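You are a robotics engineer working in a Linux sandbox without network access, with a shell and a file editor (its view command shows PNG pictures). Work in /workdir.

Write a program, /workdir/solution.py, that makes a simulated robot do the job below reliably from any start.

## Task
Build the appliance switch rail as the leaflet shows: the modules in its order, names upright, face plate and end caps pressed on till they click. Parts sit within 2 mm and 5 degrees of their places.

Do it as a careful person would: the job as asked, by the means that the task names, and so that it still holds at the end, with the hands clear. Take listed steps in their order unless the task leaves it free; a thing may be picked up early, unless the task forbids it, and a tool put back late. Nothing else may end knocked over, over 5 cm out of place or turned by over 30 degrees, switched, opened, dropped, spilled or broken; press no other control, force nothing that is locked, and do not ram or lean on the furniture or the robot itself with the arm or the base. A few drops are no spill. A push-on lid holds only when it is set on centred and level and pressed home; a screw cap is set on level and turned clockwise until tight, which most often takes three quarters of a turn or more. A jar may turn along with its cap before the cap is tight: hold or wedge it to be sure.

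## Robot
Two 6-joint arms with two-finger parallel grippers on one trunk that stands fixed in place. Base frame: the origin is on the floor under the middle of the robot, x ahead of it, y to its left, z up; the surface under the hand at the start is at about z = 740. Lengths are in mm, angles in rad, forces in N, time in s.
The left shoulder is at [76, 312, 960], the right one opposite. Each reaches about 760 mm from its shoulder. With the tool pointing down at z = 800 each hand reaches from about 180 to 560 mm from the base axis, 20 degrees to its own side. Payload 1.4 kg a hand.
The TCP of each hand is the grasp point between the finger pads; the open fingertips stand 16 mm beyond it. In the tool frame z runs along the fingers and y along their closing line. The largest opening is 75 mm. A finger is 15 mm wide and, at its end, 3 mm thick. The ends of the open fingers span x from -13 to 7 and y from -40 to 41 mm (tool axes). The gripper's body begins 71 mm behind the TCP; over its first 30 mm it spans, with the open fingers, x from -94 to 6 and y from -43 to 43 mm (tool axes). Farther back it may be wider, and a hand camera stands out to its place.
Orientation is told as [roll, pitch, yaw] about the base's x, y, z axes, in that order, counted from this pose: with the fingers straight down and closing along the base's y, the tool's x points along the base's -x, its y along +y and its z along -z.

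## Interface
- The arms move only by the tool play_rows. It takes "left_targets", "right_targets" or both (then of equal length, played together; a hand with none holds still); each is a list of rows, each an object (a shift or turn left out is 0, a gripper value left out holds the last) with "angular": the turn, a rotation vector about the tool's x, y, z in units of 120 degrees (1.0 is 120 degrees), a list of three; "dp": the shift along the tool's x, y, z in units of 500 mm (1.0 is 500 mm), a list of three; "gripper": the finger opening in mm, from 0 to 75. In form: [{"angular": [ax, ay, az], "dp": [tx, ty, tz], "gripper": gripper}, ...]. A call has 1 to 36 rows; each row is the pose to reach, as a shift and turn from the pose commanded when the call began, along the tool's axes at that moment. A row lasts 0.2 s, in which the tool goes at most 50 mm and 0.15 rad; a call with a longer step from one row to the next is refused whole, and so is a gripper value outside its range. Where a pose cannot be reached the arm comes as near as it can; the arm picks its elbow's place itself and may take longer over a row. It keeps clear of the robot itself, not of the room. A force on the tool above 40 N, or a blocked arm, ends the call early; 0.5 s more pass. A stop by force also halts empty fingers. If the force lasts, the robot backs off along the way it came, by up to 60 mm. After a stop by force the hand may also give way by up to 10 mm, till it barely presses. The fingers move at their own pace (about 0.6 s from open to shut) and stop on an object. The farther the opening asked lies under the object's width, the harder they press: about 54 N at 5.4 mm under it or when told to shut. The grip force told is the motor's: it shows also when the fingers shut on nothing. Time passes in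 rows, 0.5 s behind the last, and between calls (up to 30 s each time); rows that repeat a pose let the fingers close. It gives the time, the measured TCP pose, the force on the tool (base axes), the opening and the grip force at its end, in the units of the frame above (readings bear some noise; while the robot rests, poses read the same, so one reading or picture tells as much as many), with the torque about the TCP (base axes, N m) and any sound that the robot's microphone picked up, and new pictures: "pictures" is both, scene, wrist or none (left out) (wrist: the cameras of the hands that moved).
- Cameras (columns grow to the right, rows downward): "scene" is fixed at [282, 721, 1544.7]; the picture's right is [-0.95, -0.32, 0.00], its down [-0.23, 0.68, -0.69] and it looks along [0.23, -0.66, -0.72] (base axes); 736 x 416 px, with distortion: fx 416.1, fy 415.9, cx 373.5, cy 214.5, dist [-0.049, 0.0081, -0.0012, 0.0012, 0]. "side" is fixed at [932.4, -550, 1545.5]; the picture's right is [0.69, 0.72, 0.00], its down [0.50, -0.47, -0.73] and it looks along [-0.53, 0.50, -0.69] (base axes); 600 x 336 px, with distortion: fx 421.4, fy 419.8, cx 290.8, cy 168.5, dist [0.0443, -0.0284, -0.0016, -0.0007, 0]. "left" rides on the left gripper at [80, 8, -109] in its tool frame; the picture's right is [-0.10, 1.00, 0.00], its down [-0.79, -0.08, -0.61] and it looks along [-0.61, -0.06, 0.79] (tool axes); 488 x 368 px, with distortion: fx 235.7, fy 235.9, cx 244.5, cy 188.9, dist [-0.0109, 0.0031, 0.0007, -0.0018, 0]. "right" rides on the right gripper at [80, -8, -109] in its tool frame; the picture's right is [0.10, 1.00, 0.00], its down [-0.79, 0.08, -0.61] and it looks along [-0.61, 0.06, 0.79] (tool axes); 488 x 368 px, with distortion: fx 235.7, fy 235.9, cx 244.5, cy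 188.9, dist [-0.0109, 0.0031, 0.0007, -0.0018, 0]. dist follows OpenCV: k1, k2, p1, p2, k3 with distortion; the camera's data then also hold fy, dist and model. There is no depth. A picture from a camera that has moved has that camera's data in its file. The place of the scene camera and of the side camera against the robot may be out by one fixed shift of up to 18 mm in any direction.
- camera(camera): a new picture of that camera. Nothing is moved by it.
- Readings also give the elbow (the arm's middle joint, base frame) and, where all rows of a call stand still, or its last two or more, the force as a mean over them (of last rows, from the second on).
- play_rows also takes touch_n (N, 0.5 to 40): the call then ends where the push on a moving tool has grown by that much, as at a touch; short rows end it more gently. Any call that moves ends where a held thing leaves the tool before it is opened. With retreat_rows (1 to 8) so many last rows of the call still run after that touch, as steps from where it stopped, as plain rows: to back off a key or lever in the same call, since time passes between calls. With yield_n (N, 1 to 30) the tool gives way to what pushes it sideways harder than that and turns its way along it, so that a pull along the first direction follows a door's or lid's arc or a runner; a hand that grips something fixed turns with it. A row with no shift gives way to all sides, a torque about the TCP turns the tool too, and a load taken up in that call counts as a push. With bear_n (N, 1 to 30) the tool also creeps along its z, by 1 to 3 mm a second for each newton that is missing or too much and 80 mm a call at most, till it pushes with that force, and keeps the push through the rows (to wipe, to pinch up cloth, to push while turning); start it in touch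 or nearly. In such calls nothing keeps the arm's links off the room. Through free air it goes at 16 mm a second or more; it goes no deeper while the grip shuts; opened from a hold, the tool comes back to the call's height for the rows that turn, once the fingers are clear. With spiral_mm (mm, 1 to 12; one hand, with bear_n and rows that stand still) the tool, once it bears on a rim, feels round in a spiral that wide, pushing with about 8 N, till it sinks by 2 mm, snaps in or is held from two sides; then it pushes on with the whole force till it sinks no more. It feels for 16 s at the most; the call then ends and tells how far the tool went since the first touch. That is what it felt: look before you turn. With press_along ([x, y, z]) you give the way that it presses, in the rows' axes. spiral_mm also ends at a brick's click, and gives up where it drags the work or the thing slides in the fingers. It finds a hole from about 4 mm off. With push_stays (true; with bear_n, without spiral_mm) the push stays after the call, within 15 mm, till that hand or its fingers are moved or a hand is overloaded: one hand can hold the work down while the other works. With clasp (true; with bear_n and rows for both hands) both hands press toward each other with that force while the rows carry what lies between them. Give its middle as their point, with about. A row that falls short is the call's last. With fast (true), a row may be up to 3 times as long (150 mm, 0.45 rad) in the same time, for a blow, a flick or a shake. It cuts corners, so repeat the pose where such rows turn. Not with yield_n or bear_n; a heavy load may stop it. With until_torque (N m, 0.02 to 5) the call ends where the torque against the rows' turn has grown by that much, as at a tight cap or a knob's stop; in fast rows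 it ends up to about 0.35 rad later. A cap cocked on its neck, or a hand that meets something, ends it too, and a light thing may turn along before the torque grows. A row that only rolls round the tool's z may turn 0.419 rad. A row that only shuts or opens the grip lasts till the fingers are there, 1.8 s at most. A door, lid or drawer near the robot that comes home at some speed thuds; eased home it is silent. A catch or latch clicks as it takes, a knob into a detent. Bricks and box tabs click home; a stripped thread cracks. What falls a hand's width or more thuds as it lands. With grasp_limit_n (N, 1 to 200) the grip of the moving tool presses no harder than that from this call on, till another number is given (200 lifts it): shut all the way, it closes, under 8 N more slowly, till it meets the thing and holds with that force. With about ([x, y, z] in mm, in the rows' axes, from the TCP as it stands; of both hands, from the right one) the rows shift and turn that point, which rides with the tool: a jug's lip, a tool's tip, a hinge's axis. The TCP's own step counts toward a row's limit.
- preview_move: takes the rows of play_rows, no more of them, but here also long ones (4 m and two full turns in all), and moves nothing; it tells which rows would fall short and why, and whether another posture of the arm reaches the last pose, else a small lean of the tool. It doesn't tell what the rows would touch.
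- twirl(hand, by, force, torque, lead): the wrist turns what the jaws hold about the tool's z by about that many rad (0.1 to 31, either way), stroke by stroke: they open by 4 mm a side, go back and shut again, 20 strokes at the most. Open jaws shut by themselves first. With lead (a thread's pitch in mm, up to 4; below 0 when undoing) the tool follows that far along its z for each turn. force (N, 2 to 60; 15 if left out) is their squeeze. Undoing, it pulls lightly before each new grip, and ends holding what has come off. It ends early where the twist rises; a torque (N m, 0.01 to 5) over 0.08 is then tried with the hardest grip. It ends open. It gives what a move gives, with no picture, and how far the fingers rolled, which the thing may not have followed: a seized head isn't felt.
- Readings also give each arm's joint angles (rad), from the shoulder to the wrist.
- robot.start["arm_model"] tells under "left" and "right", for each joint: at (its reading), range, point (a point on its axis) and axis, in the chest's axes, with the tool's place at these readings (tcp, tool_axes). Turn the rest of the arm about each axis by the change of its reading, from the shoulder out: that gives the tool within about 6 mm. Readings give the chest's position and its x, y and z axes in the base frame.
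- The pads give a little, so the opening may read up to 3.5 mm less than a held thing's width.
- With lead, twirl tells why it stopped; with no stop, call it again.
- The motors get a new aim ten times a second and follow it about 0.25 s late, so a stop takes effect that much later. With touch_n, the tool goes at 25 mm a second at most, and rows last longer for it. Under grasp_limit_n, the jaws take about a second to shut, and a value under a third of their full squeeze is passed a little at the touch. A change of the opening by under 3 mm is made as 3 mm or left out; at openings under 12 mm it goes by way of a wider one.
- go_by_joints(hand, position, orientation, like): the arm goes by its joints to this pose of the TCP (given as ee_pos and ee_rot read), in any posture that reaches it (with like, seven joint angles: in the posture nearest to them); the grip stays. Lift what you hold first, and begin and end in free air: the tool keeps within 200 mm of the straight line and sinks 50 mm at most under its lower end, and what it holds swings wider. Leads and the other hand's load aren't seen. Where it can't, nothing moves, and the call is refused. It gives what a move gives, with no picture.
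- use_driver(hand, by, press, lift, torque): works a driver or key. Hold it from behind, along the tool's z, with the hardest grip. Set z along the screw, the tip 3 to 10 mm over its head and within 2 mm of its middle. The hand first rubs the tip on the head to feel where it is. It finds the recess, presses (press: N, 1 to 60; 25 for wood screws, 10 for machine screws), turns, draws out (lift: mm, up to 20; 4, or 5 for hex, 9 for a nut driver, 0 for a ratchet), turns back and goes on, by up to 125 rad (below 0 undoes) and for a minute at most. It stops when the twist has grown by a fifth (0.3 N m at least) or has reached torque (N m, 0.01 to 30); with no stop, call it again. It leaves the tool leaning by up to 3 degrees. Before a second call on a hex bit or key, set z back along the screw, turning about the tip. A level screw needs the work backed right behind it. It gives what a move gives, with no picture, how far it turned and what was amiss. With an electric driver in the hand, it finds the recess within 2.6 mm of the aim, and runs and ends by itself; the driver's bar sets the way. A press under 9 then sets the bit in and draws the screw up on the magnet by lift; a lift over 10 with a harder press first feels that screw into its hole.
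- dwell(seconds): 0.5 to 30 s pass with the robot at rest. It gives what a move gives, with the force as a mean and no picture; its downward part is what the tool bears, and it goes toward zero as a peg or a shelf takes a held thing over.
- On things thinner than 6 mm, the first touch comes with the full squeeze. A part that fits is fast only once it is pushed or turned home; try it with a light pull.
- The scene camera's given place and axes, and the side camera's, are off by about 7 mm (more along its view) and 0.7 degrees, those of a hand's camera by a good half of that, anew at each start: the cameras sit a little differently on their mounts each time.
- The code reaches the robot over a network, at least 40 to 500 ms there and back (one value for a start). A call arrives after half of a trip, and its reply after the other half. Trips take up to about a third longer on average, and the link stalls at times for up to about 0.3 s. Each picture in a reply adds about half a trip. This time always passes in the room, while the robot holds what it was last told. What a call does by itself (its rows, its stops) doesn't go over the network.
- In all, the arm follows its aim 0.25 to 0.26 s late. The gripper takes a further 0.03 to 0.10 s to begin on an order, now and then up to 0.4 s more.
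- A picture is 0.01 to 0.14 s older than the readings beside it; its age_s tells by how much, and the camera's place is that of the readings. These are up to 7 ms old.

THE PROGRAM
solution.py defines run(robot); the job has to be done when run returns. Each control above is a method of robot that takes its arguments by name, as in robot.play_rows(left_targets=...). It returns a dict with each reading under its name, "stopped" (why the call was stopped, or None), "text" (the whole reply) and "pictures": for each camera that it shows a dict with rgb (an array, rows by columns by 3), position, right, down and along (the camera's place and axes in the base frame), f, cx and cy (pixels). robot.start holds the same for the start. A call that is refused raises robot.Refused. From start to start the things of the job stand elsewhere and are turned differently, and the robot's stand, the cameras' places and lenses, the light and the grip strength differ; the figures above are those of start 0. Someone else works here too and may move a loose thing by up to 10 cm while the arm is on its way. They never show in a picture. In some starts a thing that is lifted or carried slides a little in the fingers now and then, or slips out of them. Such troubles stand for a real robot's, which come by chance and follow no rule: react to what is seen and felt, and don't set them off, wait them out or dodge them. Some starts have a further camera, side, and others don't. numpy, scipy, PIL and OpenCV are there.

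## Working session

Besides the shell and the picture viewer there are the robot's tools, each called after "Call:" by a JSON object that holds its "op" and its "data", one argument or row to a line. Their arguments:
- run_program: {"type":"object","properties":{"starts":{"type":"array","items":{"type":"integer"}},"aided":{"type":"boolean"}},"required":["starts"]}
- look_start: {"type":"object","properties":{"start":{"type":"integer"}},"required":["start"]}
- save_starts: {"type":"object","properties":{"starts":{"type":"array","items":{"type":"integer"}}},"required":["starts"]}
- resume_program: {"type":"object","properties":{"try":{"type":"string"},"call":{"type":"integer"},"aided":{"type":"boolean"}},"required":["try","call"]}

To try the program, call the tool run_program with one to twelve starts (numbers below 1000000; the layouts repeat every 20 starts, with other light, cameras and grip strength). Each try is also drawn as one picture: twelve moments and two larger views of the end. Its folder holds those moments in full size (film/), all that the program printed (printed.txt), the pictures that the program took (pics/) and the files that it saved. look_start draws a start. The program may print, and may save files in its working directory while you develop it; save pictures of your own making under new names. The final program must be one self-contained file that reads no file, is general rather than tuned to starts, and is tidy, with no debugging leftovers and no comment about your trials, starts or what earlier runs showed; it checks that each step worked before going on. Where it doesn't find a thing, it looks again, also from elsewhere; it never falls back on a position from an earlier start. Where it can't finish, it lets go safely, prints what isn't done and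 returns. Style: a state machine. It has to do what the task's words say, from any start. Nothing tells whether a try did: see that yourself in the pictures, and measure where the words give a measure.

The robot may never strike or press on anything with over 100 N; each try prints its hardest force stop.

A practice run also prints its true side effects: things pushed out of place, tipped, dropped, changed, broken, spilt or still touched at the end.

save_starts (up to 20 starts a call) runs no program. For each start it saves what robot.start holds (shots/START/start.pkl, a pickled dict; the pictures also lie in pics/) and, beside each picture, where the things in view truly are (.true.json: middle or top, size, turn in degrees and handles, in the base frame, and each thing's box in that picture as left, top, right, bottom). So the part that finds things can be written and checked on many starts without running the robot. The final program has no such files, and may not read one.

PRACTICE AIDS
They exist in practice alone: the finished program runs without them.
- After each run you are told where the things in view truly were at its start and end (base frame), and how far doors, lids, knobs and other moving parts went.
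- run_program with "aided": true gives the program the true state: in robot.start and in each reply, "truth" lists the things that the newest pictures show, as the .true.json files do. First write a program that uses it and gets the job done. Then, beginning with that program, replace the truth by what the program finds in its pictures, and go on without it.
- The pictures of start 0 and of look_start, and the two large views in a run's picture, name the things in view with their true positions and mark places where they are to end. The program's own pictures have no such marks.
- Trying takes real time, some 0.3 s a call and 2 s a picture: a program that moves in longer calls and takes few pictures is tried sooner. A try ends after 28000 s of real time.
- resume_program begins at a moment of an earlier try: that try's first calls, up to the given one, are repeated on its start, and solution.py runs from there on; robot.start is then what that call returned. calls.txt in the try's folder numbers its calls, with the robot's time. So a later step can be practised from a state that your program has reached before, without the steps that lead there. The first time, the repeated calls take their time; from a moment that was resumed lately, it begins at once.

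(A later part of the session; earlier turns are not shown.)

```bash
cd /workdir && ls && wc -l src/*.py rail.py solution.py && cmp solution.py final_v2.py && echo same && ls runs | tail -20
```

```text
__pycache__
a1.py
a2.py
a3.py
ak1.py
ak2.py
ak3.py
ak4.py
ak5.py
build.sh
c1.py
c2.py
c3.py
c4.py
ck1.py
ck2.py
ck3.py
ck4.py
dev.py
dev_solution.py
devlib.py
dl.sh
dl2.sh
drop_solution.py
drop_solution2.py
droplib.py
dv.py
dv2.py
e50.py
e53.py
e54.py
e55.py
e56.py
e57.py
ed.py
f1.py
f2.py
final_v1.py
final_v2.py
g1.py
g2.py
g3.py
g4.py
g5.py
id1.py
id2.py
kin.py
lf1.py
lf10.py
lf11.py
lf2.py
lf3.py
lf4.py
lf5.py
lf6.py
lf7.py
lf8.py
lf9.py
lg.sh
mc1.py
md1.py
md2.py
md3.py
md4.py
md5.py
md6.py
md7.py
md8.py
md9.py
mdrop2_solution.py
mdrop_solution.py
mkev.py
mklf.py
mksv.py
mont.py
ms1.py
mv1.py
ok.py
pics
pl1.py
pl2.py
r1.py
rail.py
refil.py
rep.py
rfall.sh
rot.py
rp2.py
runs
shots
sl.py
snd.sh
so.py
solution.py
src
src_v1
src_v2
start0
summ.py
surv.py
sv1.py
sv10.py
sv11.py
sv12.py
sv13.py
sv2.py
sv3.py
sv4.py
sv5.py
sv6.py
sv7.py
sv8.py
sv9.py
t1.py
t10.py
t11.py
t12.py
t13.py
t2.py
t3.py
t4.py
t5.py
t6.py
t7.py
t8.py
t9.py
tk1.py
tk2.py
tk3.py
tmp
trk.py
v
wb0.py
wb1.py
wb2.py
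wb3.py
wb4.py
wm.py
   101 src/a_geom.py
   170 src/b_kit.py
   267 src/c_view.py
   183 src/d_belief.py
   246 src/e_arm.py
   250 src/f_find.py
   134 src/g_plan.py
   209 src/h_hand.py
   416 src/i_job.py
  1976 rail.py
  1828 solution.py
  5780 total
same
051_start5010
051_start5011
051_start5012
051_start5013
052_start5010
052_start5011
052_start5012
052_start5013
053_start5014
053_start5015
053_start5016
053_start5017
053_start5018
053_start5019
053_start5020
053_start5021
054_start5014
054_start5015
054_start5016
054_start5018
```

```bash
cd /workdir && cat src/*arm*.py
```

```text
# --------------------------------------------------------------------------- the arms

JOINTS = [0, 1, 3, 4, 5, 6]
STIFFNESS = np.array([80, 80, 80, 10, 10, 10]) * 1000.0
FRICTION_LAG = np.array([3.5, 17, 12, 8, 8, 7]) / 1000
BACKLASH = np.array([0.003, 0, 0, 0, 0, 0])
FLEX = np.array([0.1, 0.1, 0.04, 0.05, 0.12, 0.08])
STRAIGHTEST_ELBOW, EASY = 0.3, 0.6


class Trouble(Exception):
    """A step didn't work."""


class Lost(Trouble):
    """A part has to be looked for anew."""

    def __init__(self, part, why="isn't where it was"):
        super().__init__(f"the {part.name} {why}")
        self.part = part


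class Arm:
    """One arm, steered in joint space with allowance for its soft, sticky joints."""

    def __init__(self, robot, side, belief):
        self.robot, self.side, self.belief = robot, side, belief
        self.sign = 1 if side == "left" else -1
        model, chest = robot.start["arm_model"][side], np.array(robot.start["chest position"])
        self.zero = np.array(model["at"])[JOINTS]
        self.limits = np.array(model["range"])[JOINTS].T
        self.pivots = np.array(model["point"])[JOINTS] + chest
        axes = np.array(model["axis"])[JOINTS]
        self.axes = axes / np.linalg.norm(axes, axis=1, keepdims=True)
        u, _, vt = np.linalg.svd(np.array(model["tool_axes"]).T)
        self.zero_tool = pose(np.array(model["tcp"]) + chest, u @ vt)
        self.error = np.zeros(len(ERROR_SPREAD))
        belief.enter(self, np.diag(ERROR_SPREAD ** 2))
        self.sag, self.lag = np.zeros(6), FRICTION_LAG.copy()
        self.held, self.adrift, self.clicks = None, True, 0
        self.q = np.array(robot.start[side + "_joint angles"])[JOINTS]
        self.ordered, self.slack = self.q, np.zeros(6)
        self.read(robot.start)
        self.ordered, self.last_look = self.q, self.tool
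        view = View(robot.start["pictures"][side])
        self.mount = fit_mount(view, side, self.opening, inverse(self.reading) @ view.T)

    def forward(self, q):
        """Pose of the tool and its Jacobian in the base frame."""
        T, axes, pivots = np.eye(4), [], []
        for axis, pivot, angle in zip(self.axes, self.pivots, q - self.zero):
            axes.append(T[:3, :3] @ axis)
            pivots.append(carry(T, pivot))
            R = rotation(axis * angle)
            T = T @ pose(pivot - R @ pivot, R)
        T = T @ self.zero_tool
        return T, np.hstack([np.cross(axes, T[:3, 3] - np.array(pivots)), axes]).T

    def solve(self, T, q, low=-np.inf, high=np.inf):
        """Joint angles near q and within bounds for a pose of the model, and the distance that remains."""
        scale = np.array([1, 1, 1, 200, 200, 200])
        q = np.clip(q, low, high)
        for _ in range(60):
            now, J = self.forward(q)
            miss = np.r_[T[:3, 3] - now[:3, 3], rotvec_of(T[:3, :3] @ now[:3, :3].T)] * scale
            J = J * scale[:, None]
            step = np.linalg.solve(J.T @ J + 20 * np.eye(6), J.T @ miss)
            J = J * ~((q <= low) & (step < 0) | (q >= high) & (step > 0))
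            step = np.linalg.solve(J.T @ J + 20 * np.eye(6), J.T @ miss)
            if np.abs(step).max() < 2e-5:
                break
            q = np.clip(q + step * min(1, 0.3 / np.abs(step).max()), low, high)
        return q, np.linalg.norm(miss)

    def joints_for(self, T, q):
        """Joint readings at which the unloaded tool truly has the pose T, and the distance that remains."""
        offsets, base, tool = self.error[:6], self.error[12:15], self.error[15:21] + self.error[21:]
        low, high = self.limits[0] + 0.04, self.limits[1] - 0.04
        low[2] = STRAIGHTEST_ELBOW
        q, miss = self.solve(pose(-base) @ T @ inverse(from_twist(tool)), q + offsets, low + offsets, high + offsets)
        return q - offsets, miss

    def ease(self, T):
        """How far a pose is from a straight elbow and from the joints' stops; 0 if it is out of reach."""
        q, miss = self.joints_for(T, self.zero)
        return 0.0 if miss > 0.5 else min(q[2], 0.1 + 4 * np.abs(self.limits - q).min())

    def eased(self, T):
        """The pose T, leaning outward as far as is needed to reach it with ease."""
        outward = (T[:3, 3] - self.pivots[0]) * (1, 1, 0)
        axis = np.cross(outward / np.linalg.norm(outward), Z)
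        best = 0.0, T
        for lean in range(0, 40, 3):
            leaning = about(T[:3, 3], turn(axis, lean)) @ T
            ease = self.ease(leaning)
            if ease > EASY:
                return leaning
            if ease > best[0] + 0.05:
                best = ease, leaning
        return best[1]

    def correct(self, step):
        self.error += step
        self.locate()

    def locate(self):
        self.links = self.q - self.slack - (FLEX + self.error[6:12]) * self.load
        T, self.jacobian = self.forward(self.links + self.error[:6])
        self.tool = pose(self.error[12:15]) @ T @ from_twist(self.error[15:21] + self.error[21:])

    @property
    def camera(self):
        return self.tool @ self.mount

    def camera_jacobian(self):
        """Twist of the camera in its own frame for a change of each error term."""
        to_tool = adjoint(pose(R=self.tool[:3, :3].T))
        joints = to_tool @ self.jacobian
        return adjoint(inverse(self.mount)) @ np.hstack([joints, -joints * self.load, to_tool[:, :3], np.eye(6), np.eye(6)])

    def call(self, control, **arguments):
        """Calls the robot and listens: a part snaps when it latches and pops when it comes loose."""
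        reply = control(**arguments)
        for line in reply["text"].split("\n"):
            if line.startswith("heard"):
                self.clicks += line.count("snap") - line.count("pop")
        return reply

    def read(self, reply):
        roll, pitch, yaw = np.degrees(reply[self.side + "_ee_rot"])
        self.reading = pose(reply[self.side + "_ee_pos"]) @ turn(Z, yaw) @ turn(Y, pitch) @ turn(X, roll) @ DOWN
        self.q = self.solve(self.reading, np.array(reply[self.side + "_joint angles"])[JOINTS])[0]
        stretch = self.ordered - self.q - self.sag
        self.load = stretch - np.clip(stretch, -self.lag, self.lag)
        self.opening = reply[self.side + "_grip_width"]
        self.force = np.array(reply[self.side + "_ft_force"])
        self.reply = reply
        self.locate()

    def play(self, orders, grip=None):
        """Sends joint orders as rows."""
        steps = [self.ordered]
        for order in orders:
            distance, angle = gap(self.forward(steps[-1])[0], self.forward(order)[0])
            count = int(max(distance / 45, angle / 8)) + 1
            steps.extend(np.linspace(steps[-1], order, count + 1)[1:])
        for first in range(1, len(steps), 36):
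            chunk, origin = steps[first:first + 36], inverse(self.forward(self.ordered)[0])
            twists = [to_twist(origin @ self.forward(order)[0]) for order in chunk]
            rows = [{"dp": list(t[:3] / 500), "angular": list(t[3:] / np.radians(120))} for t in twists]
            if grip is not None:
                rows = [dict(row, gripper=float(grip)) for row in rows]
            reply = self.call(self.robot.play_rows, **{self.side + "_targets": rows})
            for order in chunk:
                q = np.clip(self.q, order - self.sag - self.lag, order - self.sag + self.lag)
                self.q, self.slack = q, np.clip(self.slack + q - self.q, -BACKLASH, BACKLASH)
            self.ordered = chunk[-1]
            self.read(reply)
            if reply["stopped"]:
                self.ordered, self.adrift = self.q, True
                self.read(reply)
                raise Trouble(f"the {self.side} arm was stopped: {reply['stopped']}")

    def follow(self, poses, forces=None, grip=None):
        """Leads the tool through true poses, one a row, pushing with the given forces."""
        links, orders = self.links, []
        way = np.clip((self.ordered - self.q - self.sag) / self.lag, -1, 1)
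        slack = self.slack
        for k, T in enumerate(poses):
            previous, (links, miss) = links, self.joints_for(T, links)
            if miss > 25:
                raise Trouble(f"the {self.side} hand can't reach {T[:3, 3].round()}")
            way = np.clip(way + (links - previous) / (0.1 * self.lag), -1, 1)
            slack = np.clip(slack + (links - previous) * 10, -BACKLASH, BACKLASH)
            q = links + slack
            orders.append(q + self.sag + way * self.lag)
            if forces is not None:
                orders[-1] += (1 + FLEX) * (self.forward(q)[1].T @ forces[k]) / STIFFNESS
        self.play(orders, grip)
        if forces is None and not self.adrift:
            miss = np.clip(q - self.q, -0.02, 0.02) * (np.abs(way) > 0.9)
            self.sag += 0.4 * miss
            self.lag = np.clip(self.lag + 0.15 * miss * way, 0.4 * FRICTION_LAG, 2 * FRICTION_LAG)

    def move(self, *waypoints, pace=35.0, grip=None):
        """Moves through free air along straight lines and eases into the last pose."""
        poses, start = [], self.tool
        for T in waypoints:
            distance, angle = gap(start, T)
            length = max(distance / pace, angle / min(6.5, pace / 3), 0.5)
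            shares = np.arange(1, int(length) + 2) / (int(length) + 1)
            if T is waypoints[-1]:
                last = 1 - 1 / len(shares)
                shares = np.r_[shares[:-1], 1 - (1 - last) * np.array([0.4, 0.12, 0.02, 0])]
            poses += [blend(start, T, share) for share in shares]
            start = T
        self.follow(poses, grip=grip)

    def grip(self, opening):
        self.play([self.ordered] * 3, opening)

    def bear(self, force):
        """Presses straight down with a force."""
        aim, before = self.forward(self.ordered)[0], self.force[2]
        reply = self.call(self.robot.play_rows, **{self.side + "_targets": [{"dp": [0.0, 0.0, 0.0]}] * 10},
                          bear_n=force, press_along=list(aim[:3, :3].T @ -Z))
        height = self.reading[2, 3]
        self.read(reply)
        J = self.forward(self.q)[1]
        stiffness = np.linalg.inv((J / STIFFNESS) @ J.T)[2, 2]
        crept = height - self.reading[2, 3] + (self.force[2] - before) / stiffness
        self.ordered = self.q if reply["stopped"] else self.solve(shift(z=-crept) @ aim, self.ordered)[0]
        self.read(reply)
        self.adrift = True

    def settle(self):
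        """After a press the robot's aim is known only roughly; a move by the joints sets it anew."""
        if self.adrift:
            reply = self.call(self.robot.go_by_joints, hand=self.side, position=self.reply[self.side + "_ee_pos"],
                              orientation=self.reply[self.side + "_ee_rot"], like=self.reply[self.side + "_joint angles"])
            self.ordered, self.adrift = self.q, False
            self.read(reply)

    def snap(self):
        view = View(self.call(self.robot.camera, camera=self.side)["pictures"][self.side])
        view.hide_gripper(finger_outlines(self.side, self.opening), self.mount)
        view.T = self.camera
        return view

    def look(self, touching=False):
        """Takes a picture and brings the filter up to date with it."""
        view = self.snap()
        distance, angle = gap(self.last_look, self.tool)
        keep = np.exp(-distance / 200 - angle / 50 - (0.5 if touching else 0.06))
        self.belief.fade(self, keep, np.diag(ERROR_SPREAD[-6:] ** 2) * (1 - keep ** 2))
        self.locate()
        for part in self.belief.parts:
            if part.holder:
                self.belief.loosen(part, in_grip(part, 0.05, 0.12, 0.1, 0.4))
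            elif part.kind != "board" and not part.base:
                self.belief.loosen(part, spread6(0.08, 0, 0, np.degrees(0.05 / part.shape.radius)))
        self.belief.observe(self, view, [self.held] if touching else [])
        self.last_look = self.tool
        return view
```

```bash
cd /workdir && cat src/g_plan.py src/h_hand.py
```

```text
# --------------------------------------------------------------------------- choosing grasps

# For each kind: the fingertips' place, the hand's yaw, its tilts in order of liking (degrees),
# the part's width there and the opening. All are for the left hand; the right one is its mirror image.
FITTING = {"grid": ((1, 0, 7), 0, (31, 34, 37), 61.1, 75),
           "module": ((0, 0, 36), -90, (10, 5, 14, 0, 18, 21), 30, 46),
           "plate": ((0, 0, 5), -90, (12, 16, 20), 54, 70),
           "cap": ((0, 0, 14.5), -90, (15, 10, 5, 20), 53, 70)}
CARRYING = {"grid": ((1, 56, 7), 0, (33, 36, 39), 61.1, 75),
            "module": ((0, 0, 36), 0, (15, 25, 35), 21, 37),
            "plate": ((-2, 103, 9.5), 0, (33, 36, 39), 43.85, 58),
            "cap": ((0, 0, 16), 0, (15, 25, 35), 23, 39)}
ROLLING = {"on its side": ((25.5, 0, 10), 0, (-42, -38, -34), 30, 46),
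           "on its edge": ((25.5, 0, 17), 0, (-42, -38, -34), 21, 38),
           "on its head": ((0, 0, 35), 0, (-38, -34, -30), 35.2, 52)}
PRESSING = {"plate": ((0, -5, PLATE_HIGH), -90, (12, 16, 20), 0, 40),
            "cap": ((0, -5, CAP_HIGH), -90, (15, 10, 5, 20), 0, 26)}
# The fingertips' place, the hand's yaw and the width for carrying a fallen module in two ways.
FETCHING = {"on its side": (((-4, 0, 12), 0, 35.2), ((9.85, 0, 11), 90, MODULE_HIGH)),
            "on its edge": (((-4, 0, 26), 0, 21.4), ((9.85, 0, 18), 90, MODULE_HIGH)),
            "on its head": (((0, 0, 35), 0, 35.2), ((0, 0, 35), 90, 21.4))}
# The form that a quarter roll gives a fallen module, and its pose in that form's frame as it is let go.
ROLLED = {"on its side": ("module", inverse(FALLEN["on its side"][0])),
          "on its edge": ("module", inverse(FALLEN["on its edge"][0])),
          "on its head": ("on its side", shift(31, 0, 10.4) @ turn(Y, -80))}
AMPLE, SCANT = 0.85, 0.48


def raised(T, height):
    return shift(z=height) @ T


class Grasp:
    """Where an arm's tool stands in the frame of a part that leans by some degrees, and how wide the part is there."""

    def __init__(self, arm, tip, yaw, tilt, lean, width, opening, cost):
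        self.arm, self.width, self.opening, self.cost = arm, width, opening, cost
        self.tip = tip + (0.25 * lean, 0, 0)
        self.T = pose(self.tip) @ turn(Y, -lean) @ pointing(yaw, tilt) @ pose(-FINGER_TIP)

    def ease(self, T):
        """How easily the arm holds a part so at the pose T."""
        return min(AMPLE, self.arm.ease(raised(T @ self.T, 10)))

    def free(self, T, others):
        """Whether the open hand comes from above and keeps off the table and the others while the part has the pose T."""
        points = carry(T @ self.T, hand_points(self.opening))
        for other in others:
            local = carry(inverse(other.world), points)
            for low, high in other.shape.boxes if other.kind == "module" else [(other.shape.low, other.shape.high)]:
                if np.any(np.all((local > low - 1.5) & (local < high + 1.5), axis=1)):
                    return False
        return points[:, 2].min() > TABLE_Z and (T @ self.T)[2, 2] < -0.5


def hand_points(opening):
    """Points on the fingers, the gripper's body and the camera, in the tool frame."""
    points = list(product((-94, -70, -45, -20, 6), (-43, -20, 0, 20, 43), (-71, -101)))
    points += product((70, 95), (-25, 0, 25), (-97, -121))
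    for z, share, side in product((16.3, 10, 3, -5, -15, -30, -45), np.linspace(0, 1, 5), (1, -1)):
        back, thick = -5.3 - 0.88 * (16.3 - z), np.interp(z, (-53, -11, 16.3), (25, 7.4, 3))
        points.append((6 + share * (back - 6), side * (opening / 2 + thick + share * (3 - thick)), z))
    return points


def grasps(table, form, arms, turned=0, lean=0):
    tip, yaw, tilts, width, opening = table[form]
    return [Grasp(arm, carry(turn(Z, turned), np.multiply(tip, (1, arm.sign, 1))), yaw * arm.sign + turned, tilt, lean,
                  width, opening, 0.025 * rank) for arm in arms for rank, tilt in enumerate(tilts)]


class Plan:
    """A part, how to grip it, and in which pose to put it down if it can't go straight to its seat."""

    def __init__(self, merit, part, grasp, spot=None):
        self.merit, self.part, self.grasp, self.spot = merit, part, grasp, spot
        self.rolls = False


def direct_plans(part, seat, arms, others):
    for grasp in grasps(FITTING, part.kind, arms):
        ease = min(grasp.ease(part.T), grasp.ease(seat))
        if ease > SCANT and grasp.free(part.T, others):
            yield Plan(ease - grasp.cost, part, grasp)


def free_spots(part, others, board):
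    """Poses in which the part can stand on the table in front of the board."""
    places = product((170, -170), (0,)) if part.kind in LONG else product((-55, 0, 55, -120, 120), range(-135, 181, 45))
    spots = [board.T @ shift(-BOARD_HALF[0] - 53, y, TABLE_Z - BOARD_Z) @ turn(Z, yaw) for y, yaw in places]
    return [spot for spot in spots if not any(overlap(Part(part.form, spot), other, 15) for other in others)]


def spot_plans(part, firsts, attitude, seconds, others, board):
    """Ways to put the part on a free spot in some attitude with a first grasp, such that a second one can follow."""
    def usable(choice, T):
        eases = [(grasp.ease(T), grasp) for grasp in choice if grasp.free(T, others)]
        return [(ease, grasp) for ease, grasp in eases if ease > STRAIGHTEST_ELBOW]

    firsts = usable(firsts, part.T)
    for spot in free_spots(part, others, board) if firsts else []:
        onward = max((ease - grasp.cost for ease, grasp in usable(seconds, spot)), default=0)
        if onward > EASY:
            landing, (distance, angle) = spot @ attitude, gap(part.T, spot)
            for ease, grasp in firsts:
                ease = min(ease, grasp.ease(landing))
                if ease > STRAIGHTEST_ELBOW and grasp.free(landing, others):
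                    yield Plan(ease + onward - grasp.cost - distance / 5000 - angle / 1000, part, grasp, landing)


def relay_plans(part, seat, arms, others, board):
    """Ways to stand the part where it can be fitted from. One that lies askew lands leaning, on its lower edge."""
    tables, lean = ([CARRYING], np.clip(lean_of(part.T), -30, 30)) if part.askew else ([FITTING, CARRYING], 0)
    firsts = [grasp for table, turned in product(tables, (0, 180)) for grasp in grasps(table, part.kind, arms, turned, lean)]
    seconds = [grasp for grasp in grasps(FITTING, part.kind, arms) if grasp.ease(seat) > SCANT]
    return spot_plans(part, firsts, about((np.sign(lean) * part.shape.high[0], 0, 0), turn(Y, lean)), seconds, others, board)


def fetching_plans(part, arms, others, board):
    """Ways to lay a fallen module where it can be rolled."""
    firsts = [Grasp(arm, np.array(tip), yaw + turned, tilt, 0, width, width + 17, tilt / 400)
              for arm, (tip, yaw, width), turned, tilt in product(arms, FETCHING[part.form], (0, 180), range(10, 50, 5))]
    return spot_plans(part, firsts, part.shape.rest, grasps(ROLLING, part.form, arms), others, board)


def rolling_plans(part, arms, others, board):
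    """Ways to give a fallen module a quarter roll toward upright. The hand comes in low, so it needs the open table."""
    form, attitude = ROLLED[part.form]
    firsts = grasps(ROLLING, part.form, arms) if part.T[2, 3] < TABLE_Z + 5 else []
    for plan in spot_plans(part, firsts, attitude, grasps(ROLLING if form in FALLEN else FITTING, form, arms), others, board):
        plan.merit, plan.rolls = plan.merit + AMPLE, True
        yield plan


# --------------------------------------------------------------------------- handling

FAINT_MATCH = 0.5
# Height of a carried part's underside; it allows for the arm sagging on the way.
CARRY_Z = TABLE_Z + 105


def travel(arm, goal, height, grip=None):
    """Goes to goal by way of the given height of the TCP."""
    def over(T):
        return arm.eased(raised(T, max(0.0, height - T[2, 3])))

    # In a wide turn the wrist passes its middle, as the short way round may lead over its stop.
    midway = [over(pose((arm.tool + goal)[:3, 3] / 2) @ pointing(0, 10))] if gap(arm.tool, goal)[1] > 135 else []
    lifted, above = ([over(T)] if T[2, 3] < height - 3 else [] for T in (arm.tool, goal))
    waypoints = lifted + midway + above
    if arm.held and arm.tool[2, 3] < height - 30:
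        waypoints.insert(0, arm.eased(raised(arm.tool, 14)))
    if np.linalg.norm(arm.tool[:2, 3] - goal[:2, 3]) < 10 and gap(arm.tool, goal)[1] < 15:
        waypoints = []
    arm.move(*waypoints, arm.eased(goal), grip=grip)


def back_off(arm, height=35):
    arm.move(arm.eased(raised(arm.tool, height)), pace=14)
    arm.settle()


def home_in(arm, goal, tolerance, part):
    """Moves and looks till the tool is at goal(), which each look may change."""
    for _ in range(4):
        arm.move(goal(), pace=14)
        view = arm.look()
        if part.match < FAINT_MATCH:
            raise Lost(part)
        distance, angle = gap(arm.tool, goal())
        if distance < tolerance and angle < 1.5:
            break
    if distance > tolerance + 2.5:
        raise Trouble(f"the {arm.side} hand doesn't get into place with the {part.name}")
    return view


def approach(arm, part, grasp):
    """Brings the open hand over a part and returns the picture from there."""
    travel(arm, raised(part.T @ grasp.T, 35), 860, grip=grasp.opening)
    view = arm.look()
    if part.match < FAINT_MATCH:
        raise Lost(part)
    if gap(arm.tool, raised(part.T @ grasp.T, 35))[0] > 5:
        view = home_in(arm, lambda: arm.eased(raised(part.T @ grasp.T, 25)), 3.0, part)
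    return view


def take(arm, part, grasp):
    """Lowers the hand onto a part and grips it."""
    home_in(arm, lambda: part.T @ grasp.T, 2.2, part)
    arm.grip(0)
    if arm.opening < 5:
        raise Lost(part)
    if abs(arm.opening - grasp.width + 1) > 3.5:
        raise Trouble(f"the fingers didn't close on the {part.name}")
    held = inverse(arm.tool) @ part.T
    closing = held[:3, :3] @ grasp.T[:3, 1]
    middle = carry(held, grasp.tip)
    part.T = shift(y=-middle[1]) @ about(middle, pose(R=rotation(np.cross(closing, Y)))) @ held
    part.holder, arm.held = arm, part
    arm.belief.enter(part, in_grip(part, 0.4, 0.6, 0.4, 0.8))


def bring(arm, T):
    """Carries the held part over the others to the pose T."""
    part = arm.held
    travel(arm, T @ inverse(part.T), CARRY_Z + arm.tool[2, 3] - part.world[2, 3])
    arm.belief.loosen(part, in_grip(part, 0.1, 0.8, 0.2, 1.2))
    arm.look()


def hover(arm, goal, tolerance):
    """Holds the part at goal() over the rail, and makes sure that the rail is there."""
    part = arm.held
    home_in(arm, lambda: goal() @ inverse(part.T), tolerance, part)
    rail = [other for other in arm.belief.parts if other.kind == "trough" or other.base]
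    if mean_match(rail) < FAINT_MATCH:
        raise Lost(next(other for other in rail if not other.base))


def note_resting(arm, height, cov):
    """From now on the held part is taken to rest below the hand, level and at this height."""
    part, now = arm.held, arm.held.world
    part.T = shift(now[0, 3], now[1, 3], height) @ turn(Z, heading(now)) @ part.shape.rest
    part.holder, part.askew, arm.held = None, False, None
    arm.belief.enter(part, cov)


def let_go(arm, opening, height):
    """Opens the fingers and backs off; the part stays on a level support at this height."""
    flat = 4.0 if arm.held.askew else 1.0
    note_resting(arm, height, spread6(flat, 0.2, 0.1, np.degrees(0.7 * flat / arm.held.shape.radius)))
    arm.grip(opening)
    back_off(arm)
    arm.look()


def lead(arm, stages, pushed=(0, 0, 0)):
    """Leads the held part, or else the tool, through (pose, force, rows) stages."""
    handle = arm.held.T if arm.held else np.eye(4)
    start, pushed = arm.tool @ handle, np.asarray(pushed, float)
    poses, forces = [], []
    for T, force, rows in stages:
        for share in np.arange(1, rows + 1) / rows:
            poses.append(blend(start, T, share) @ inverse(handle))
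            push = pushed + (force - pushed) * share
            forces.append(np.r_[push, np.cross(carry(poses[-1], FINGER_TIP) - poses[-1][:3, 3], push)])
        start, pushed = T, force
    arm.follow(poses, forces)


def cornered(mouth, corner, back, height, roll, pitch):
    """A part's pose with its corner lowest, drawn back from the mouth's corner by (x, y) mm."""
    side = np.sign(corner)
    lean = turn(Y, side[0] * roll) @ turn(X, -side[1] * pitch)
    return mouth @ shift(-side[0] * back[0], -side[1] * back[1], height) @ about(corner, lean)


def set_down(arm, plan):
    """Puts the held part on its spot on the table."""
    part, T = arm.held, plan.spot
    bring(arm, raised(T, 15))
    lead(arm, [(raised(T, 2), 0 * Z, 3), (raised(T, -2), -1.5 * Z, 3), (raised(T, -2), -1.5 * Z, 1)])
    lead(arm, [(part.world, 0 * Z, 2)])
    part.askew |= part.form in FALLEN
    if plan.rolls:
        part.form, attitude = ROLLED[part.form]
        part.T = part.T @ inverse(attitude)
    let_go(arm, plan.grasp.opening, TABLE_Z)


def fit_grid(arm, seat, end):
    """Dips one corner of the grid into the trough, draws it against the walls and levels it."""
    corner = np.array([23.5, 125 * arm.sign, 0])

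    def at(back, height, roll, pitch):
        return cornered(seat() @ shift(z=GRID_SINK), corner, back, height, roll, pitch)

    bring(arm, at((4, 5), 30, 0, 0))
    hover(arm, lambda: at((4, 5), 5, 8, 1.2), 2.0)
    across, along = (seat()[:3, :3] * np.sign(corner)).T[:2]
    lead(arm, [(at((4, 5), -5, 8, 1.2), -1.5 * Z, 5), (at((4, 0), -5, 8, 1.2), 4 * along - 1.5 * Z, 5),
               (at((4, 0), -5, 8, -0.3), 4 * along - 2 * Z, 4), (at((0, 0), -5, 8, 0), 3 * (across + along) - 2 * Z, 5),
               (at((0, 0), -6, 0, 0), 3 * (across + along - Z), 5), (seat(), -7 * Z, 4), (seat(), -Z, 4)])


def fit_module(arm, seat, end):
    """Dips one corner of the module into its window, draws it into the window's corner and levels it."""
    corner = np.array([-17.6, 10.7 * arm.sign, 0])

    def at(back, height, roll, pitch):
        return cornered(seat() @ shift(z=MODULE_SINK), corner, (back, back), height, roll, pitch)

    bring(arm, at(4.5, 24, 6, 9))
    hover(arm, lambda: at(4.5, 5, 6, 9), 1.8)
    inward = seat()[:3, :3] @ np.sign(corner)
    lead(arm, [(at(4.5, -4, 6, 9), -1.5 * Z, 4), (at(4, -4, 6, 9), -2 * Z, 1), (at(0, -5, 6, 9), 2.5 * inward - 2 * Z, 5),
               (at(0, -8, 4, 6), 2 * inward - 2 * Z, 3), (at(0, -12, 0, 0), inward - 2 * Z, 3),
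               (seat(), -2 * Z, 4), (seat(), -6 * Z, 2), (seat(), -Z, 3)])


def fit_plate(arm, seat, end):
    """Leans the plate so that the near edges of its windows slip down beside the modules' heads first."""
    def at(back, height, roll):
        return seat() @ shift(-back, 0, 12.2 + height) @ about((-15.7, 0, 11.5), turn(Y, -roll))

    bring(arm, at(2.5, 22, 8))
    hover(arm, lambda: at(2.5, 4, 8), 1.2)
    across, along = seat()[:3, :2].T
    touching = at(2.5, -3, 8)
    lead(arm, [(at(2.5, -2, 8), -Z, 4), (touching, 2.5 * along - 2 * Z, 3), (touching, -2.5 * along - 2 * Z, 6),
               (touching, 2.5 * along - 2 * Z, 6), (touching, -2 * Z, 3), (at(0, -4, 8), 3 * across - 2 * Z, 5),
               (at(0, -6, 0), 2 * across - 3 * Z, 5), (at(0, -8, 0), -2.5 * across - 3 * Z, 5), (seat(), -3 * Z, 4)])


def fit_cap(arm, seat, end):
    """Stands the cap on its pins and zigzags it along the face plate's end till they drop into their holes."""
    def at(back, out, height):
        return seat() @ shift(back, out * end, PIN_LONG + height)

    bring(arm, at(4, 1.5, 20))
    hover(arm, lambda: at(4, 1.5, 5), 2.0)
    across, outward = seat()[:3, 0], end * seat()[:3, 1]
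    zigzag = [(at(back, 1.75 * side - 0.25, -3), 2 * side * outward - 0.7 * across - 2.5 * Z, 4)
              for back, side in zip(range(4, -5, -1), cycle((-1, 1)))]
    lead(arm, [(at(4, 1.5, -2), -Z, 4), *zigzag, (at(0, 0, -5), -2.5 * Z, 4), (at(0, 0, -9), -3 * Z, 4)])


def press_on(arm, part, grasp):
    """Pushes a part down with the fingertips, harder if it doesn't click, and backs off."""
    travel(arm, raised(part.world @ grasp.T, 22), 860, grip=grasp.opening)
    home_in(arm, lambda: raised(part.world @ grasp.T, 13), 1.8, part)
    touching, clicks, pushed = part.world @ grasp.T, arm.clicks, -18 * Z
    lead(arm, [(touching, -1.5 * Z, 5), (touching, pushed, 8), (touching, pushed, 2)])
    if arm.clicks == clicks:
        arm.bear(29)
        pushed = -25 * Z
    lead(arm, [(arm.tool, 0 * Z, 6), (arm.tool, 0 * Z, 1)], pushed)
    back_off(arm)
    arm.look()
```

```bash
cd /workdir && cat src/i_job.py
```

```text
# --------------------------------------------------------------------------- the job

FIT = {"grid": fit_grid, "module": fit_module, "plate": fit_plate, "cap": fit_cap}
SEAT_Z = {"grid": TROUGH_HIGH - GRID_SINK, "module": TROUGH_HIGH - GRID_SINK + GRID_HIGH - MODULE_SINK,
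          "plate": TROUGH_HIGH, "cap": TROUGH_HIGH - PIN_LONG}
# How far above its seat a part stays when it hasn't gone in.
PERCH = {"grid": GRID_SINK, "module": MODULE_SINK, "cap": PIN_LONG}
# For each kind, the plainest first: the least match that counts as found, and the height of its rack on the board.
FINDING = {"trough": (0.74, 0), "grid": (0.62, 8), "plate": (0.66, 8), "cap": (0.76, 2), "module": (0.46, 0)}
# Places of the TCP in the board's frame, y toward the arm's own side, and the hand's tilt in degrees.
OVERVIEW = (-150, 20, 175, 24)
VIEWPOINTS = [(-165, 250, 200, 24), (-110, 300, 150, 22), OVERVIEW]
MORE_VIEWPOINTS = [(-70, 340, 140, 24), (-120, 170, 150, 20), (-90, 0, 150, 28),
                   (-200, 100, 170, 12), (-200, 330, 170, 12), (-290, 200, 170, 0)]
# The arm, its y in the board's frame, and the hand's yaw and tilt in degrees.
LEAFLET_VIEWS = [("left", -20, -14, 57), ("left", -20, -32, 62), ("left", 20, 8, 62), ("left", 0, -10, 52),
                 ("right", -80, 0, 58), ("right", -150, -10, 55), ("left", 130, 0, 55)]
MOST_SETBACKS = 10


class GiveUp(Exception):
    """The job can't be finished."""


class Step:
    """A part of some kind and colour that belongs at y along the trough."""

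    def __init__(self, kind, colour, y=0.0):
        self.kind, self.colour, self.y = kind, colour, y
        self.name, self.place = name_of(kind, colour), shift(0, y, SEAT_Z[kind])


class Job:
    """The state machine: each state is a method that returns the next state.

    find_board, survey, find_gland, read_leaflet; then for each step choose, pick, fit, release, check,
    press and tick_off; at last inspect. From choose, search looks for a part that is missing, and put_aside
    stands a picked part within better reach or rolls a fallen module toward upright.
    A setback leads through recover to the state noted in resume.
    """

    def __init__(self, robot):
        self.robot, self.belief = robot, Belief()
        self.arms = [Arm(robot, side, self.belief) for side in ("left", "right")]
        self.board = self.plan = self.trouble = self.gland = self.steps = self.last_seen = None
        self.missing, self.setbacks, self.balked, self.resume = list(KIT), 0, [], self.find_board

    def run(self):
        state = self.find_board
        while state:
            if state in (self.survey, self.choose, self.check):
                self.resume = state
            try:
                state = state()
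            except (Trouble, self.robot.Refused) as trouble:
                print(f"Setback: {trouble}")
                self.trouble = trouble
                self.setbacks += 1
                state = self.recover if self.setbacks <= MOST_SETBACKS else self.give_up
            except GiveUp as reason:
                print(f"Giving up: {reason}")
                state = self.give_up

    # ----- helpers

    @property
    def trough(self):
        return next(part for part in self.belief.parts if part.kind == "trough")

    @property
    def fitted(self):
        return [part for part in self.belief.parts if part.base]

    @property
    def latched(self):
        """Whether one more part has clicked home than those that are ticked off."""
        return sum(arm.clicks for arm in self.arms) > sum(part.kind in PRESSING for part in self.fitted)

    def others(self, part=None):
        return [other for other in self.belief.parts if other not in (part, self.board)]

    def seat(self, step):
        return self.trough.T @ step.place

    def park(self, arm):
        rest = shift(330, 330 * arm.sign, 960) @ pointing(0, 0)
        if gap(arm.tool, rest)[0] > 40:
            travel(arm, rest, 900)

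    def use(self, arm):
        """Makes room for an arm."""
        if arm is not self.arm:
            self.park(self.arm)
        self.arm = arm
        arm.settle()
        return arm

    def look_from(self, arm, x, y, z, tilt, yaw=0):
        goal = self.board.T @ shift(x, y * arm.sign, z) @ pointing(yaw * arm.sign, tilt)
        travel(self.use(arm), goal, 880, grip=None if arm.held else 75)
        return arm.look()

    def take_in(self, part, cov):
        self.missing.remove((part.kind, part.colour))
        self.belief.enter(part, cov)

    def discover(self, views, x, y, half, astray):
        """Takes in the missing parts that the pictures show around a place in the board's frame."""
        for kind, (least, rack) in FINDING.items():
            if all(kind != wanted for wanted, _ in self.missing):
                continue
            found = []
            for view, height in product(views, {rack, 0, TABLE_Z - BOARD_Z} if astray else [rack]):
                high = 1.5 if height > 0 else 0.3
                for part in candidates(view, kind, self.board.T @ shift(x, y, height), half, self.others(), high):
                    on_board = np.all(np.abs((inverse(self.board.T) @ part.T)[:2, 3]) < BOARD_HALF)
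                    if on_board == (height >= 0):
                        found.append((part, high, view))
            rated = [(part.match + backing(part, [other for other, _, source in found if source is not view]), part, high)
                     for part, high, view in found]
            for worth, part, high in sorted(rated, key=lambda entry: -entry[0]):
                if worth > least and (kind, part.colour) in self.missing and not any(overlap(part, other, -3) for other in self.others()):
                    self.take_in(part, spread6(3.0, high, 0.2, np.degrees(2.5 / part.shape.radius)))
            if kind in LONG and any(kind == wanted for wanted, _ in self.missing):
                break
        self.belief.observe(self.arm, views[-1])

    def discover_fallen(self, views, x, y, half):
        """Takes in the missing modules that the pictures show around a place, whichever way up they are."""
        for colour in [colour for kind, colour in self.missing if kind == "module"]:
            part = find_fallen(views, colour, self.board.T @ shift(x, y), half, self.others())
            if part:
                self.take_in(part, spread6(2, 1, 2, 2))

    def mistaken(self, view, part):
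        """Whether a picture shows that a small loose part isn't what or where it is thought to be."""
        if part.base or part.holder or part.kind in LONG or part.seen < 60:
            return False
        return part.match < FAINT_MATCH or colour_of(view, part, self.belief.parts) in {"pale", *COLOURS} - {part.colour}

    def lose(self, part):
        self.last_seen = (inverse(self.board.T) @ part.world)[:2, 3]
        if part.holder:
            part.T, part.holder.held, part.holder = part.world, None, None
        self.belief.forget(part)
        self.missing.append((part.kind, part.colour))

    def note_drop(self, part):
        """A part that fell over its seat should rest on the rail; elsewhere it has to be searched for.

        The face plate is always searched for: in a single picture the bare rail may pass for it.
        """
        seat, perch = self.seat(self.steps[0]), PERCH.get(part.kind)
        if perch and self.plan.spot is None and np.linalg.norm((part.world - seat)[:2, 3]) < 25:
            note_resting(part.holder, seat[2, 3] + perch / 2, spread6(4, perch / 2, 4, np.degrees(4 / part.shape.radius)))
        else:
            self.lose(part)

    def take_stock(self, lost):
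        """After a setback, gives up what is no longer sure."""
        held = self.arm.held
        if held and self.arm.opening < self.plan.grasp.width - 6:
            self.note_drop(held)
        elif lost and lost.kind == "trough" and self.fitted:
            self.belief.loosen(lost, spread6(8, 0, 0, 2))
        elif lost and lost is not held:
            self.lose(lost)
        elif held and self.setbacks > 1:
            self.belief.loosen(held, nudged(held) / 4)

    def obstacles(self, part):
        """What the hand has to keep off. For all but a module it goes in close beside whatever the part rests on."""
        if part.kind == "module":
            return [*self.others(part), self.board]
        return [other for other in self.others(part) if not overlap(part, other, -6)]

    def best_plan(self, step):
        """The best way to bring a fitting part to its seat, or else nearer to it. One that lies on the rail goes first."""
        parts = [part for part in self.others() if (part.kind, part.colour) == (step.kind, step.colour) and not part.base]
        parts = [part for part in parts if overlap(part, self.trough, -6)] or parts
        seat = self.seat(step)
        plans = [plan for part in parts if not part.askew for plan in direct_plans(part, seat, self.arms, self.obstacles(part))]
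        plans = plans or [plan for part in parts for plan in relay_plans(part, seat, self.arms, self.obstacles(part), self.board)]
        if not plans:
            raise Lost(parts[0], "can't be got at")
        return max(plans, key=lambda plan: plan.merit)

    def righting_plan(self, part):
        """The next move that helps to stand a fallen module up; after setbacks, other grasps get their turn."""
        setting = self.arms, self.obstacles(part), self.board
        plans = [*rolling_plans(part, *setting), *fetching_plans(part, *setting)]
        if not plans:
            raise Lost(part, "has fallen where it can't be got at")
        fresh = [plan for plan in plans if all(sum(gap(part.T @ plan.grasp.T, T)) > 30 for T in self.balked)]
        return max(fresh or plans, key=lambda plan: plan.merit)

    # ----- states

    def find_board(self):
        pictures = self.robot.start["pictures"]
        for name in ("scene", "side", "scene"):
            if name in pictures:
                fit, T = find_board(View(pictures[name]))
                if fit > 0.35:
                    self.board = Part("board", T)
                    self.belief.anchor(self.board, self.arms, 14, 1.2)
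                    return self.survey
                for arm in self.arms:
                    self.park(self.use(arm))
                pictures = {**pictures, **self.robot.camera(camera="scene")["pictures"]}
        raise GiveUp("the board with the kit isn't to be seen")

    def survey(self):
        views = [self.look_from(arm, *viewpoint) for arm in self.arms[::-1] for viewpoint in VIEWPOINTS]
        self.discover(views, 0, 0, np.add(BOARD_HALF, 10), False)
        if ("trough", "pale") not in self.missing:
            self.gland = gland_side(views, self.trough)
        return self.choose

    def search(self):
        """Looks for what is missing around the place where it was last seen."""
        if self.last_seen is None:
            return self.search_all_over
        (x, y), views = self.last_seen, []
        # In a single picture a fallen module may pass for a standing one.
        wary = "module" in dict(self.missing) and (self.setbacks > 1 or not isinstance(self.trouble, Lost))
        for dx, dy in ((-40, 0), (-70, 90), (-70, -90), (-130, 0)):
            arm = self.arms[int(y + dy < -30)]
            views.append(self.look_from(arm, np.clip(x + dx, -240, -50), np.clip(y + dy, -400, 400) * arm.sign, 135, 14))
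            if not wary:
                self.discover(views[-1:], x, y, (170, 170), True)
            if not self.missing:
                return self.choose
        self.discover_fallen(views, x, y, (250, 250))
        for kind, colour in [thing for thing in self.missing if thing[0] in ("grid", "plate")]:
            ends = [self.look_from(arm, np.clip(x + 30, -200, 20), np.clip(y * arm.sign + 70, 40, 400), 150, 0, -90) for arm in self.arms]
            part = find_askew(views + ends, kind, colour, self.board.T @ shift(x, y), self.others())
            if part:
                # Until the grid is in, such a part is in the way and is first stood on the table.
                part.askew = not self.fitted
                self.take_in(part, spread6(2, 2, 1.5, 1))
        return self.search_all_over if self.missing else self.choose

    def search_all_over(self):
        """Looks from every viewpoint, and goes round again for as long as that brings parts to light."""
        views, wanted = [], len(self.missing)
        for viewpoint, arm in product(MORE_VIEWPOINTS + VIEWPOINTS, self.arms):
            views.append(self.look_from(arm, *viewpoint))
            for part in self.others():
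                if self.mistaken(views[-1], part):
                    self.lose(part)
            self.discover(views[-1:], -50, 0, np.add(BOARD_HALF, 100), True)
            if not self.missing:
                return self.choose
        if len(self.missing) < wanted:
            return self.search_all_over
        self.discover_fallen(views, -110, 0, (300, 560))
        if self.missing:
            raise GiveUp("can't find: " + ", ".join(name_of(*thing) for thing in self.missing))
        return self.choose

    def find_gland(self):
        """The leaflet's order and the way up of the names count from the trough's gland."""
        for viewpoint in VIEWPOINTS + MORE_VIEWPOINTS:
            arms = sorted(self.arms, key=lambda arm: arm is not self.arm)
            self.gland = gland_side([self.look_from(arm, *viewpoint) for arm in arms], self.trough)
            if self.gland:
                return self.choose
        raise GiveUp("the trough's gland isn't to be seen")

    def read_leaflet(self):
        for side, y, yaw, tilt in LEAFLET_VIEWS:
            arm = self.use(self.arms[side == "right"])
            travel(arm, self.board.T @ shift(100, y, 130) @ pointing(yaw, tilt), 880, grip=75)
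            order = read_leaflet(arm.snap())
            if order:
                modules = [Step("module", colour, y * self.gland) for colour, y in zip(order, SLOT_Y)]
                modules.sort(key=lambda step: step.colour not in COLOURS)
                self.steps = [Step("grid", "dark"), *modules, Step("plate", "pale"), Step("cap", "dark", CAP_Y), Step("cap", "dark", -CAP_Y)]
                return self.choose
        raise GiveUp("the leaflet can't be read")

    def choose(self):
        if self.missing:
            return self.search
        if self.gland is None:
            return self.find_gland
        if self.steps is None:
            return self.read_leaflet
        if not self.steps:
            return self.inspect
        if self.plan and self.plan.part.holder:
            self.use(self.plan.grasp.arm)
            return self.fit if self.plan.spot is None else self.put_aside
        for part in self.others():
            if part.form in FALLEN:
                self.plan = self.righting_plan(part)
                return self.pick
        if not self.fitted:
            # Later the rail would be in the way of a far reach for the face plate.
            self.plan = self.best_plan(next(step for step in self.steps if step.kind == "plate"))
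            if self.plan.spot is not None:
                return self.pick
        self.plan = self.best_plan(self.steps[0])
        return self.pick

    def pick(self):
        part, grasp = self.plan.part, self.plan.grasp
        arm = self.use(grasp.arm)
        view = approach(arm, part, grasp)
        if self.mistaken(view, part):
            raise Lost(part)
        if part.form == "module" and part.colour in COLOURS and upside_down(view, Part("module", part.T @ turn(Z, 90 - 90 * self.gland))):
            part.T = part.T @ turn(Z, 180)
            self.belief.enter(part, spread6(1.5, 0.3, 0.2, 2))
            return self.choose
        self.balked.append(part.T @ grasp.T)
        take(arm, part, grasp)
        self.balked.clear()
        return self.fit if self.plan.spot is None else self.put_aside

    def put_aside(self):
        set_down(self.arm, self.plan)
        return self.choose

    def fit(self):
        arm, step, part = self.arm, self.steps[0], self.plan.part
        FIT[step.kind](arm, lambda: self.seat(step), np.sign(step.y))
        arm.look(touching=True)
        off = to_twist(inverse(self.seat(step)) @ part.world)
        if not self.latched and (off[2] > (5 if step.kind == "cap" else 4) or np.linalg.norm(off[:2]) > 5):
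            raise Trouble(f"the {step.name} didn't go in")
        return self.release

    def release(self):
        self.belief.loosen(self.trough, spread6(0.5, 0, 0, 0.1))
        let_go(self.arm, 42 if self.steps[0].kind == "module" else self.plan.grasp.opening, self.seat(self.steps[0])[2, 3])
        return self.check

    def check(self):
        """Makes sure that the part has stayed in its seat, if need be from a second viewpoint."""
        step, part = self.steps[0], self.plan.part

        def seated():
            distance, angle = gap(part.T, self.seat(step))
            return part.match > FAINT_MATCH and distance < 4 and angle < 6

        if not seated():
            self.belief.loosen(part, nudged(part))
            self.look_from(self.arm, *OVERVIEW)
            if not seated() and not self.latched:
                self.resume = self.choose
                raise Lost(part)
        return self.press if step.kind in PRESSING else self.tick_off

    def press(self):
        """Presses on the part till it clicks, and then on earlier ones in case one of them has come loose."""
        for part in [self.plan.part] * 2 + [part for part in self.fitted if part.kind in PRESSING]:
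            if not self.latched:
                choice = grasps(PRESSING, part.kind, sorted(self.arms, key=lambda arm: arm is not self.arm))
                grasp = max(choice, key=lambda grasp: grasp.ease(part.world) - grasp.cost)
                press_on(self.use(grasp.arm), part, grasp)
        if not self.latched:
            self.resume = self.choose
            raise Trouble(f"the {self.plan.part.name} didn't click")
        return self.tick_off

    def tick_off(self):
        self.belief.attach(self.plan.part, self.trough, self.steps.pop(0).place)
        self.setbacks = 0
        return self.choose

    def inspect(self):
        self.look_from(self.arm, *OVERVIEW)
        doubtful = [part.name for part in self.fitted if part.seen > 20 and part.match < FAINT_MATCH]
        self.park(self.arm)
        print("The rail is built." + (f" Not seen clearly in place: {', '.join(doubtful)}." if doubtful else ""))

    def recover(self):
        """Backs away from what went wrong and takes the work up again."""
        arm = self.arm
        if arm.held and self.latched:
            return self.release
        if self.resume == self.choose:
            self.take_stock(self.trouble.part if isinstance(self.trouble, Lost) else None)
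            if self.plan and not arm.held:
                arm.grip(self.plan.grasp.opening)
        if arm.tool[2, 3] < 870:
            back_off(arm, 40)
        arm.settle()
        if self.board and self.setbacks % 3 == 0:
            self.belief.loosen(arm, np.diag((0.1 * ERROR_SPREAD) ** 2))
            self.look_from(arm, *OVERVIEW)
        return self.check if self.latched else self.resume

    def give_up(self):
        """Stands a held part on the table, clears the hands and tells what is left."""
        for arm in self.arms:
            try:
                if arm.held:
                    if self.plan.spot is None:
                        spots = free_spots(arm.held, self.others(arm.held), self.board)
                        self.plan.spot = max(spots, key=self.plan.grasp.ease, default=arm.held.world)
                    set_down(self.use(arm), self.plan)
                elif self.plan and arm is self.arm:
                    arm.grip(self.plan.grasp.opening)
                self.park(arm)
            except (Trouble, self.robot.Refused) as trouble:
                print(f"The {arm.side} hand isn't clear: {trouble}")
        left = ["the whole rail"] if self.steps is None else [step.name for step in self.steps]
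        print("Not done: " + (", ".join(left) or "the last look"))


def run(robot):
    Job(robot).run()
```

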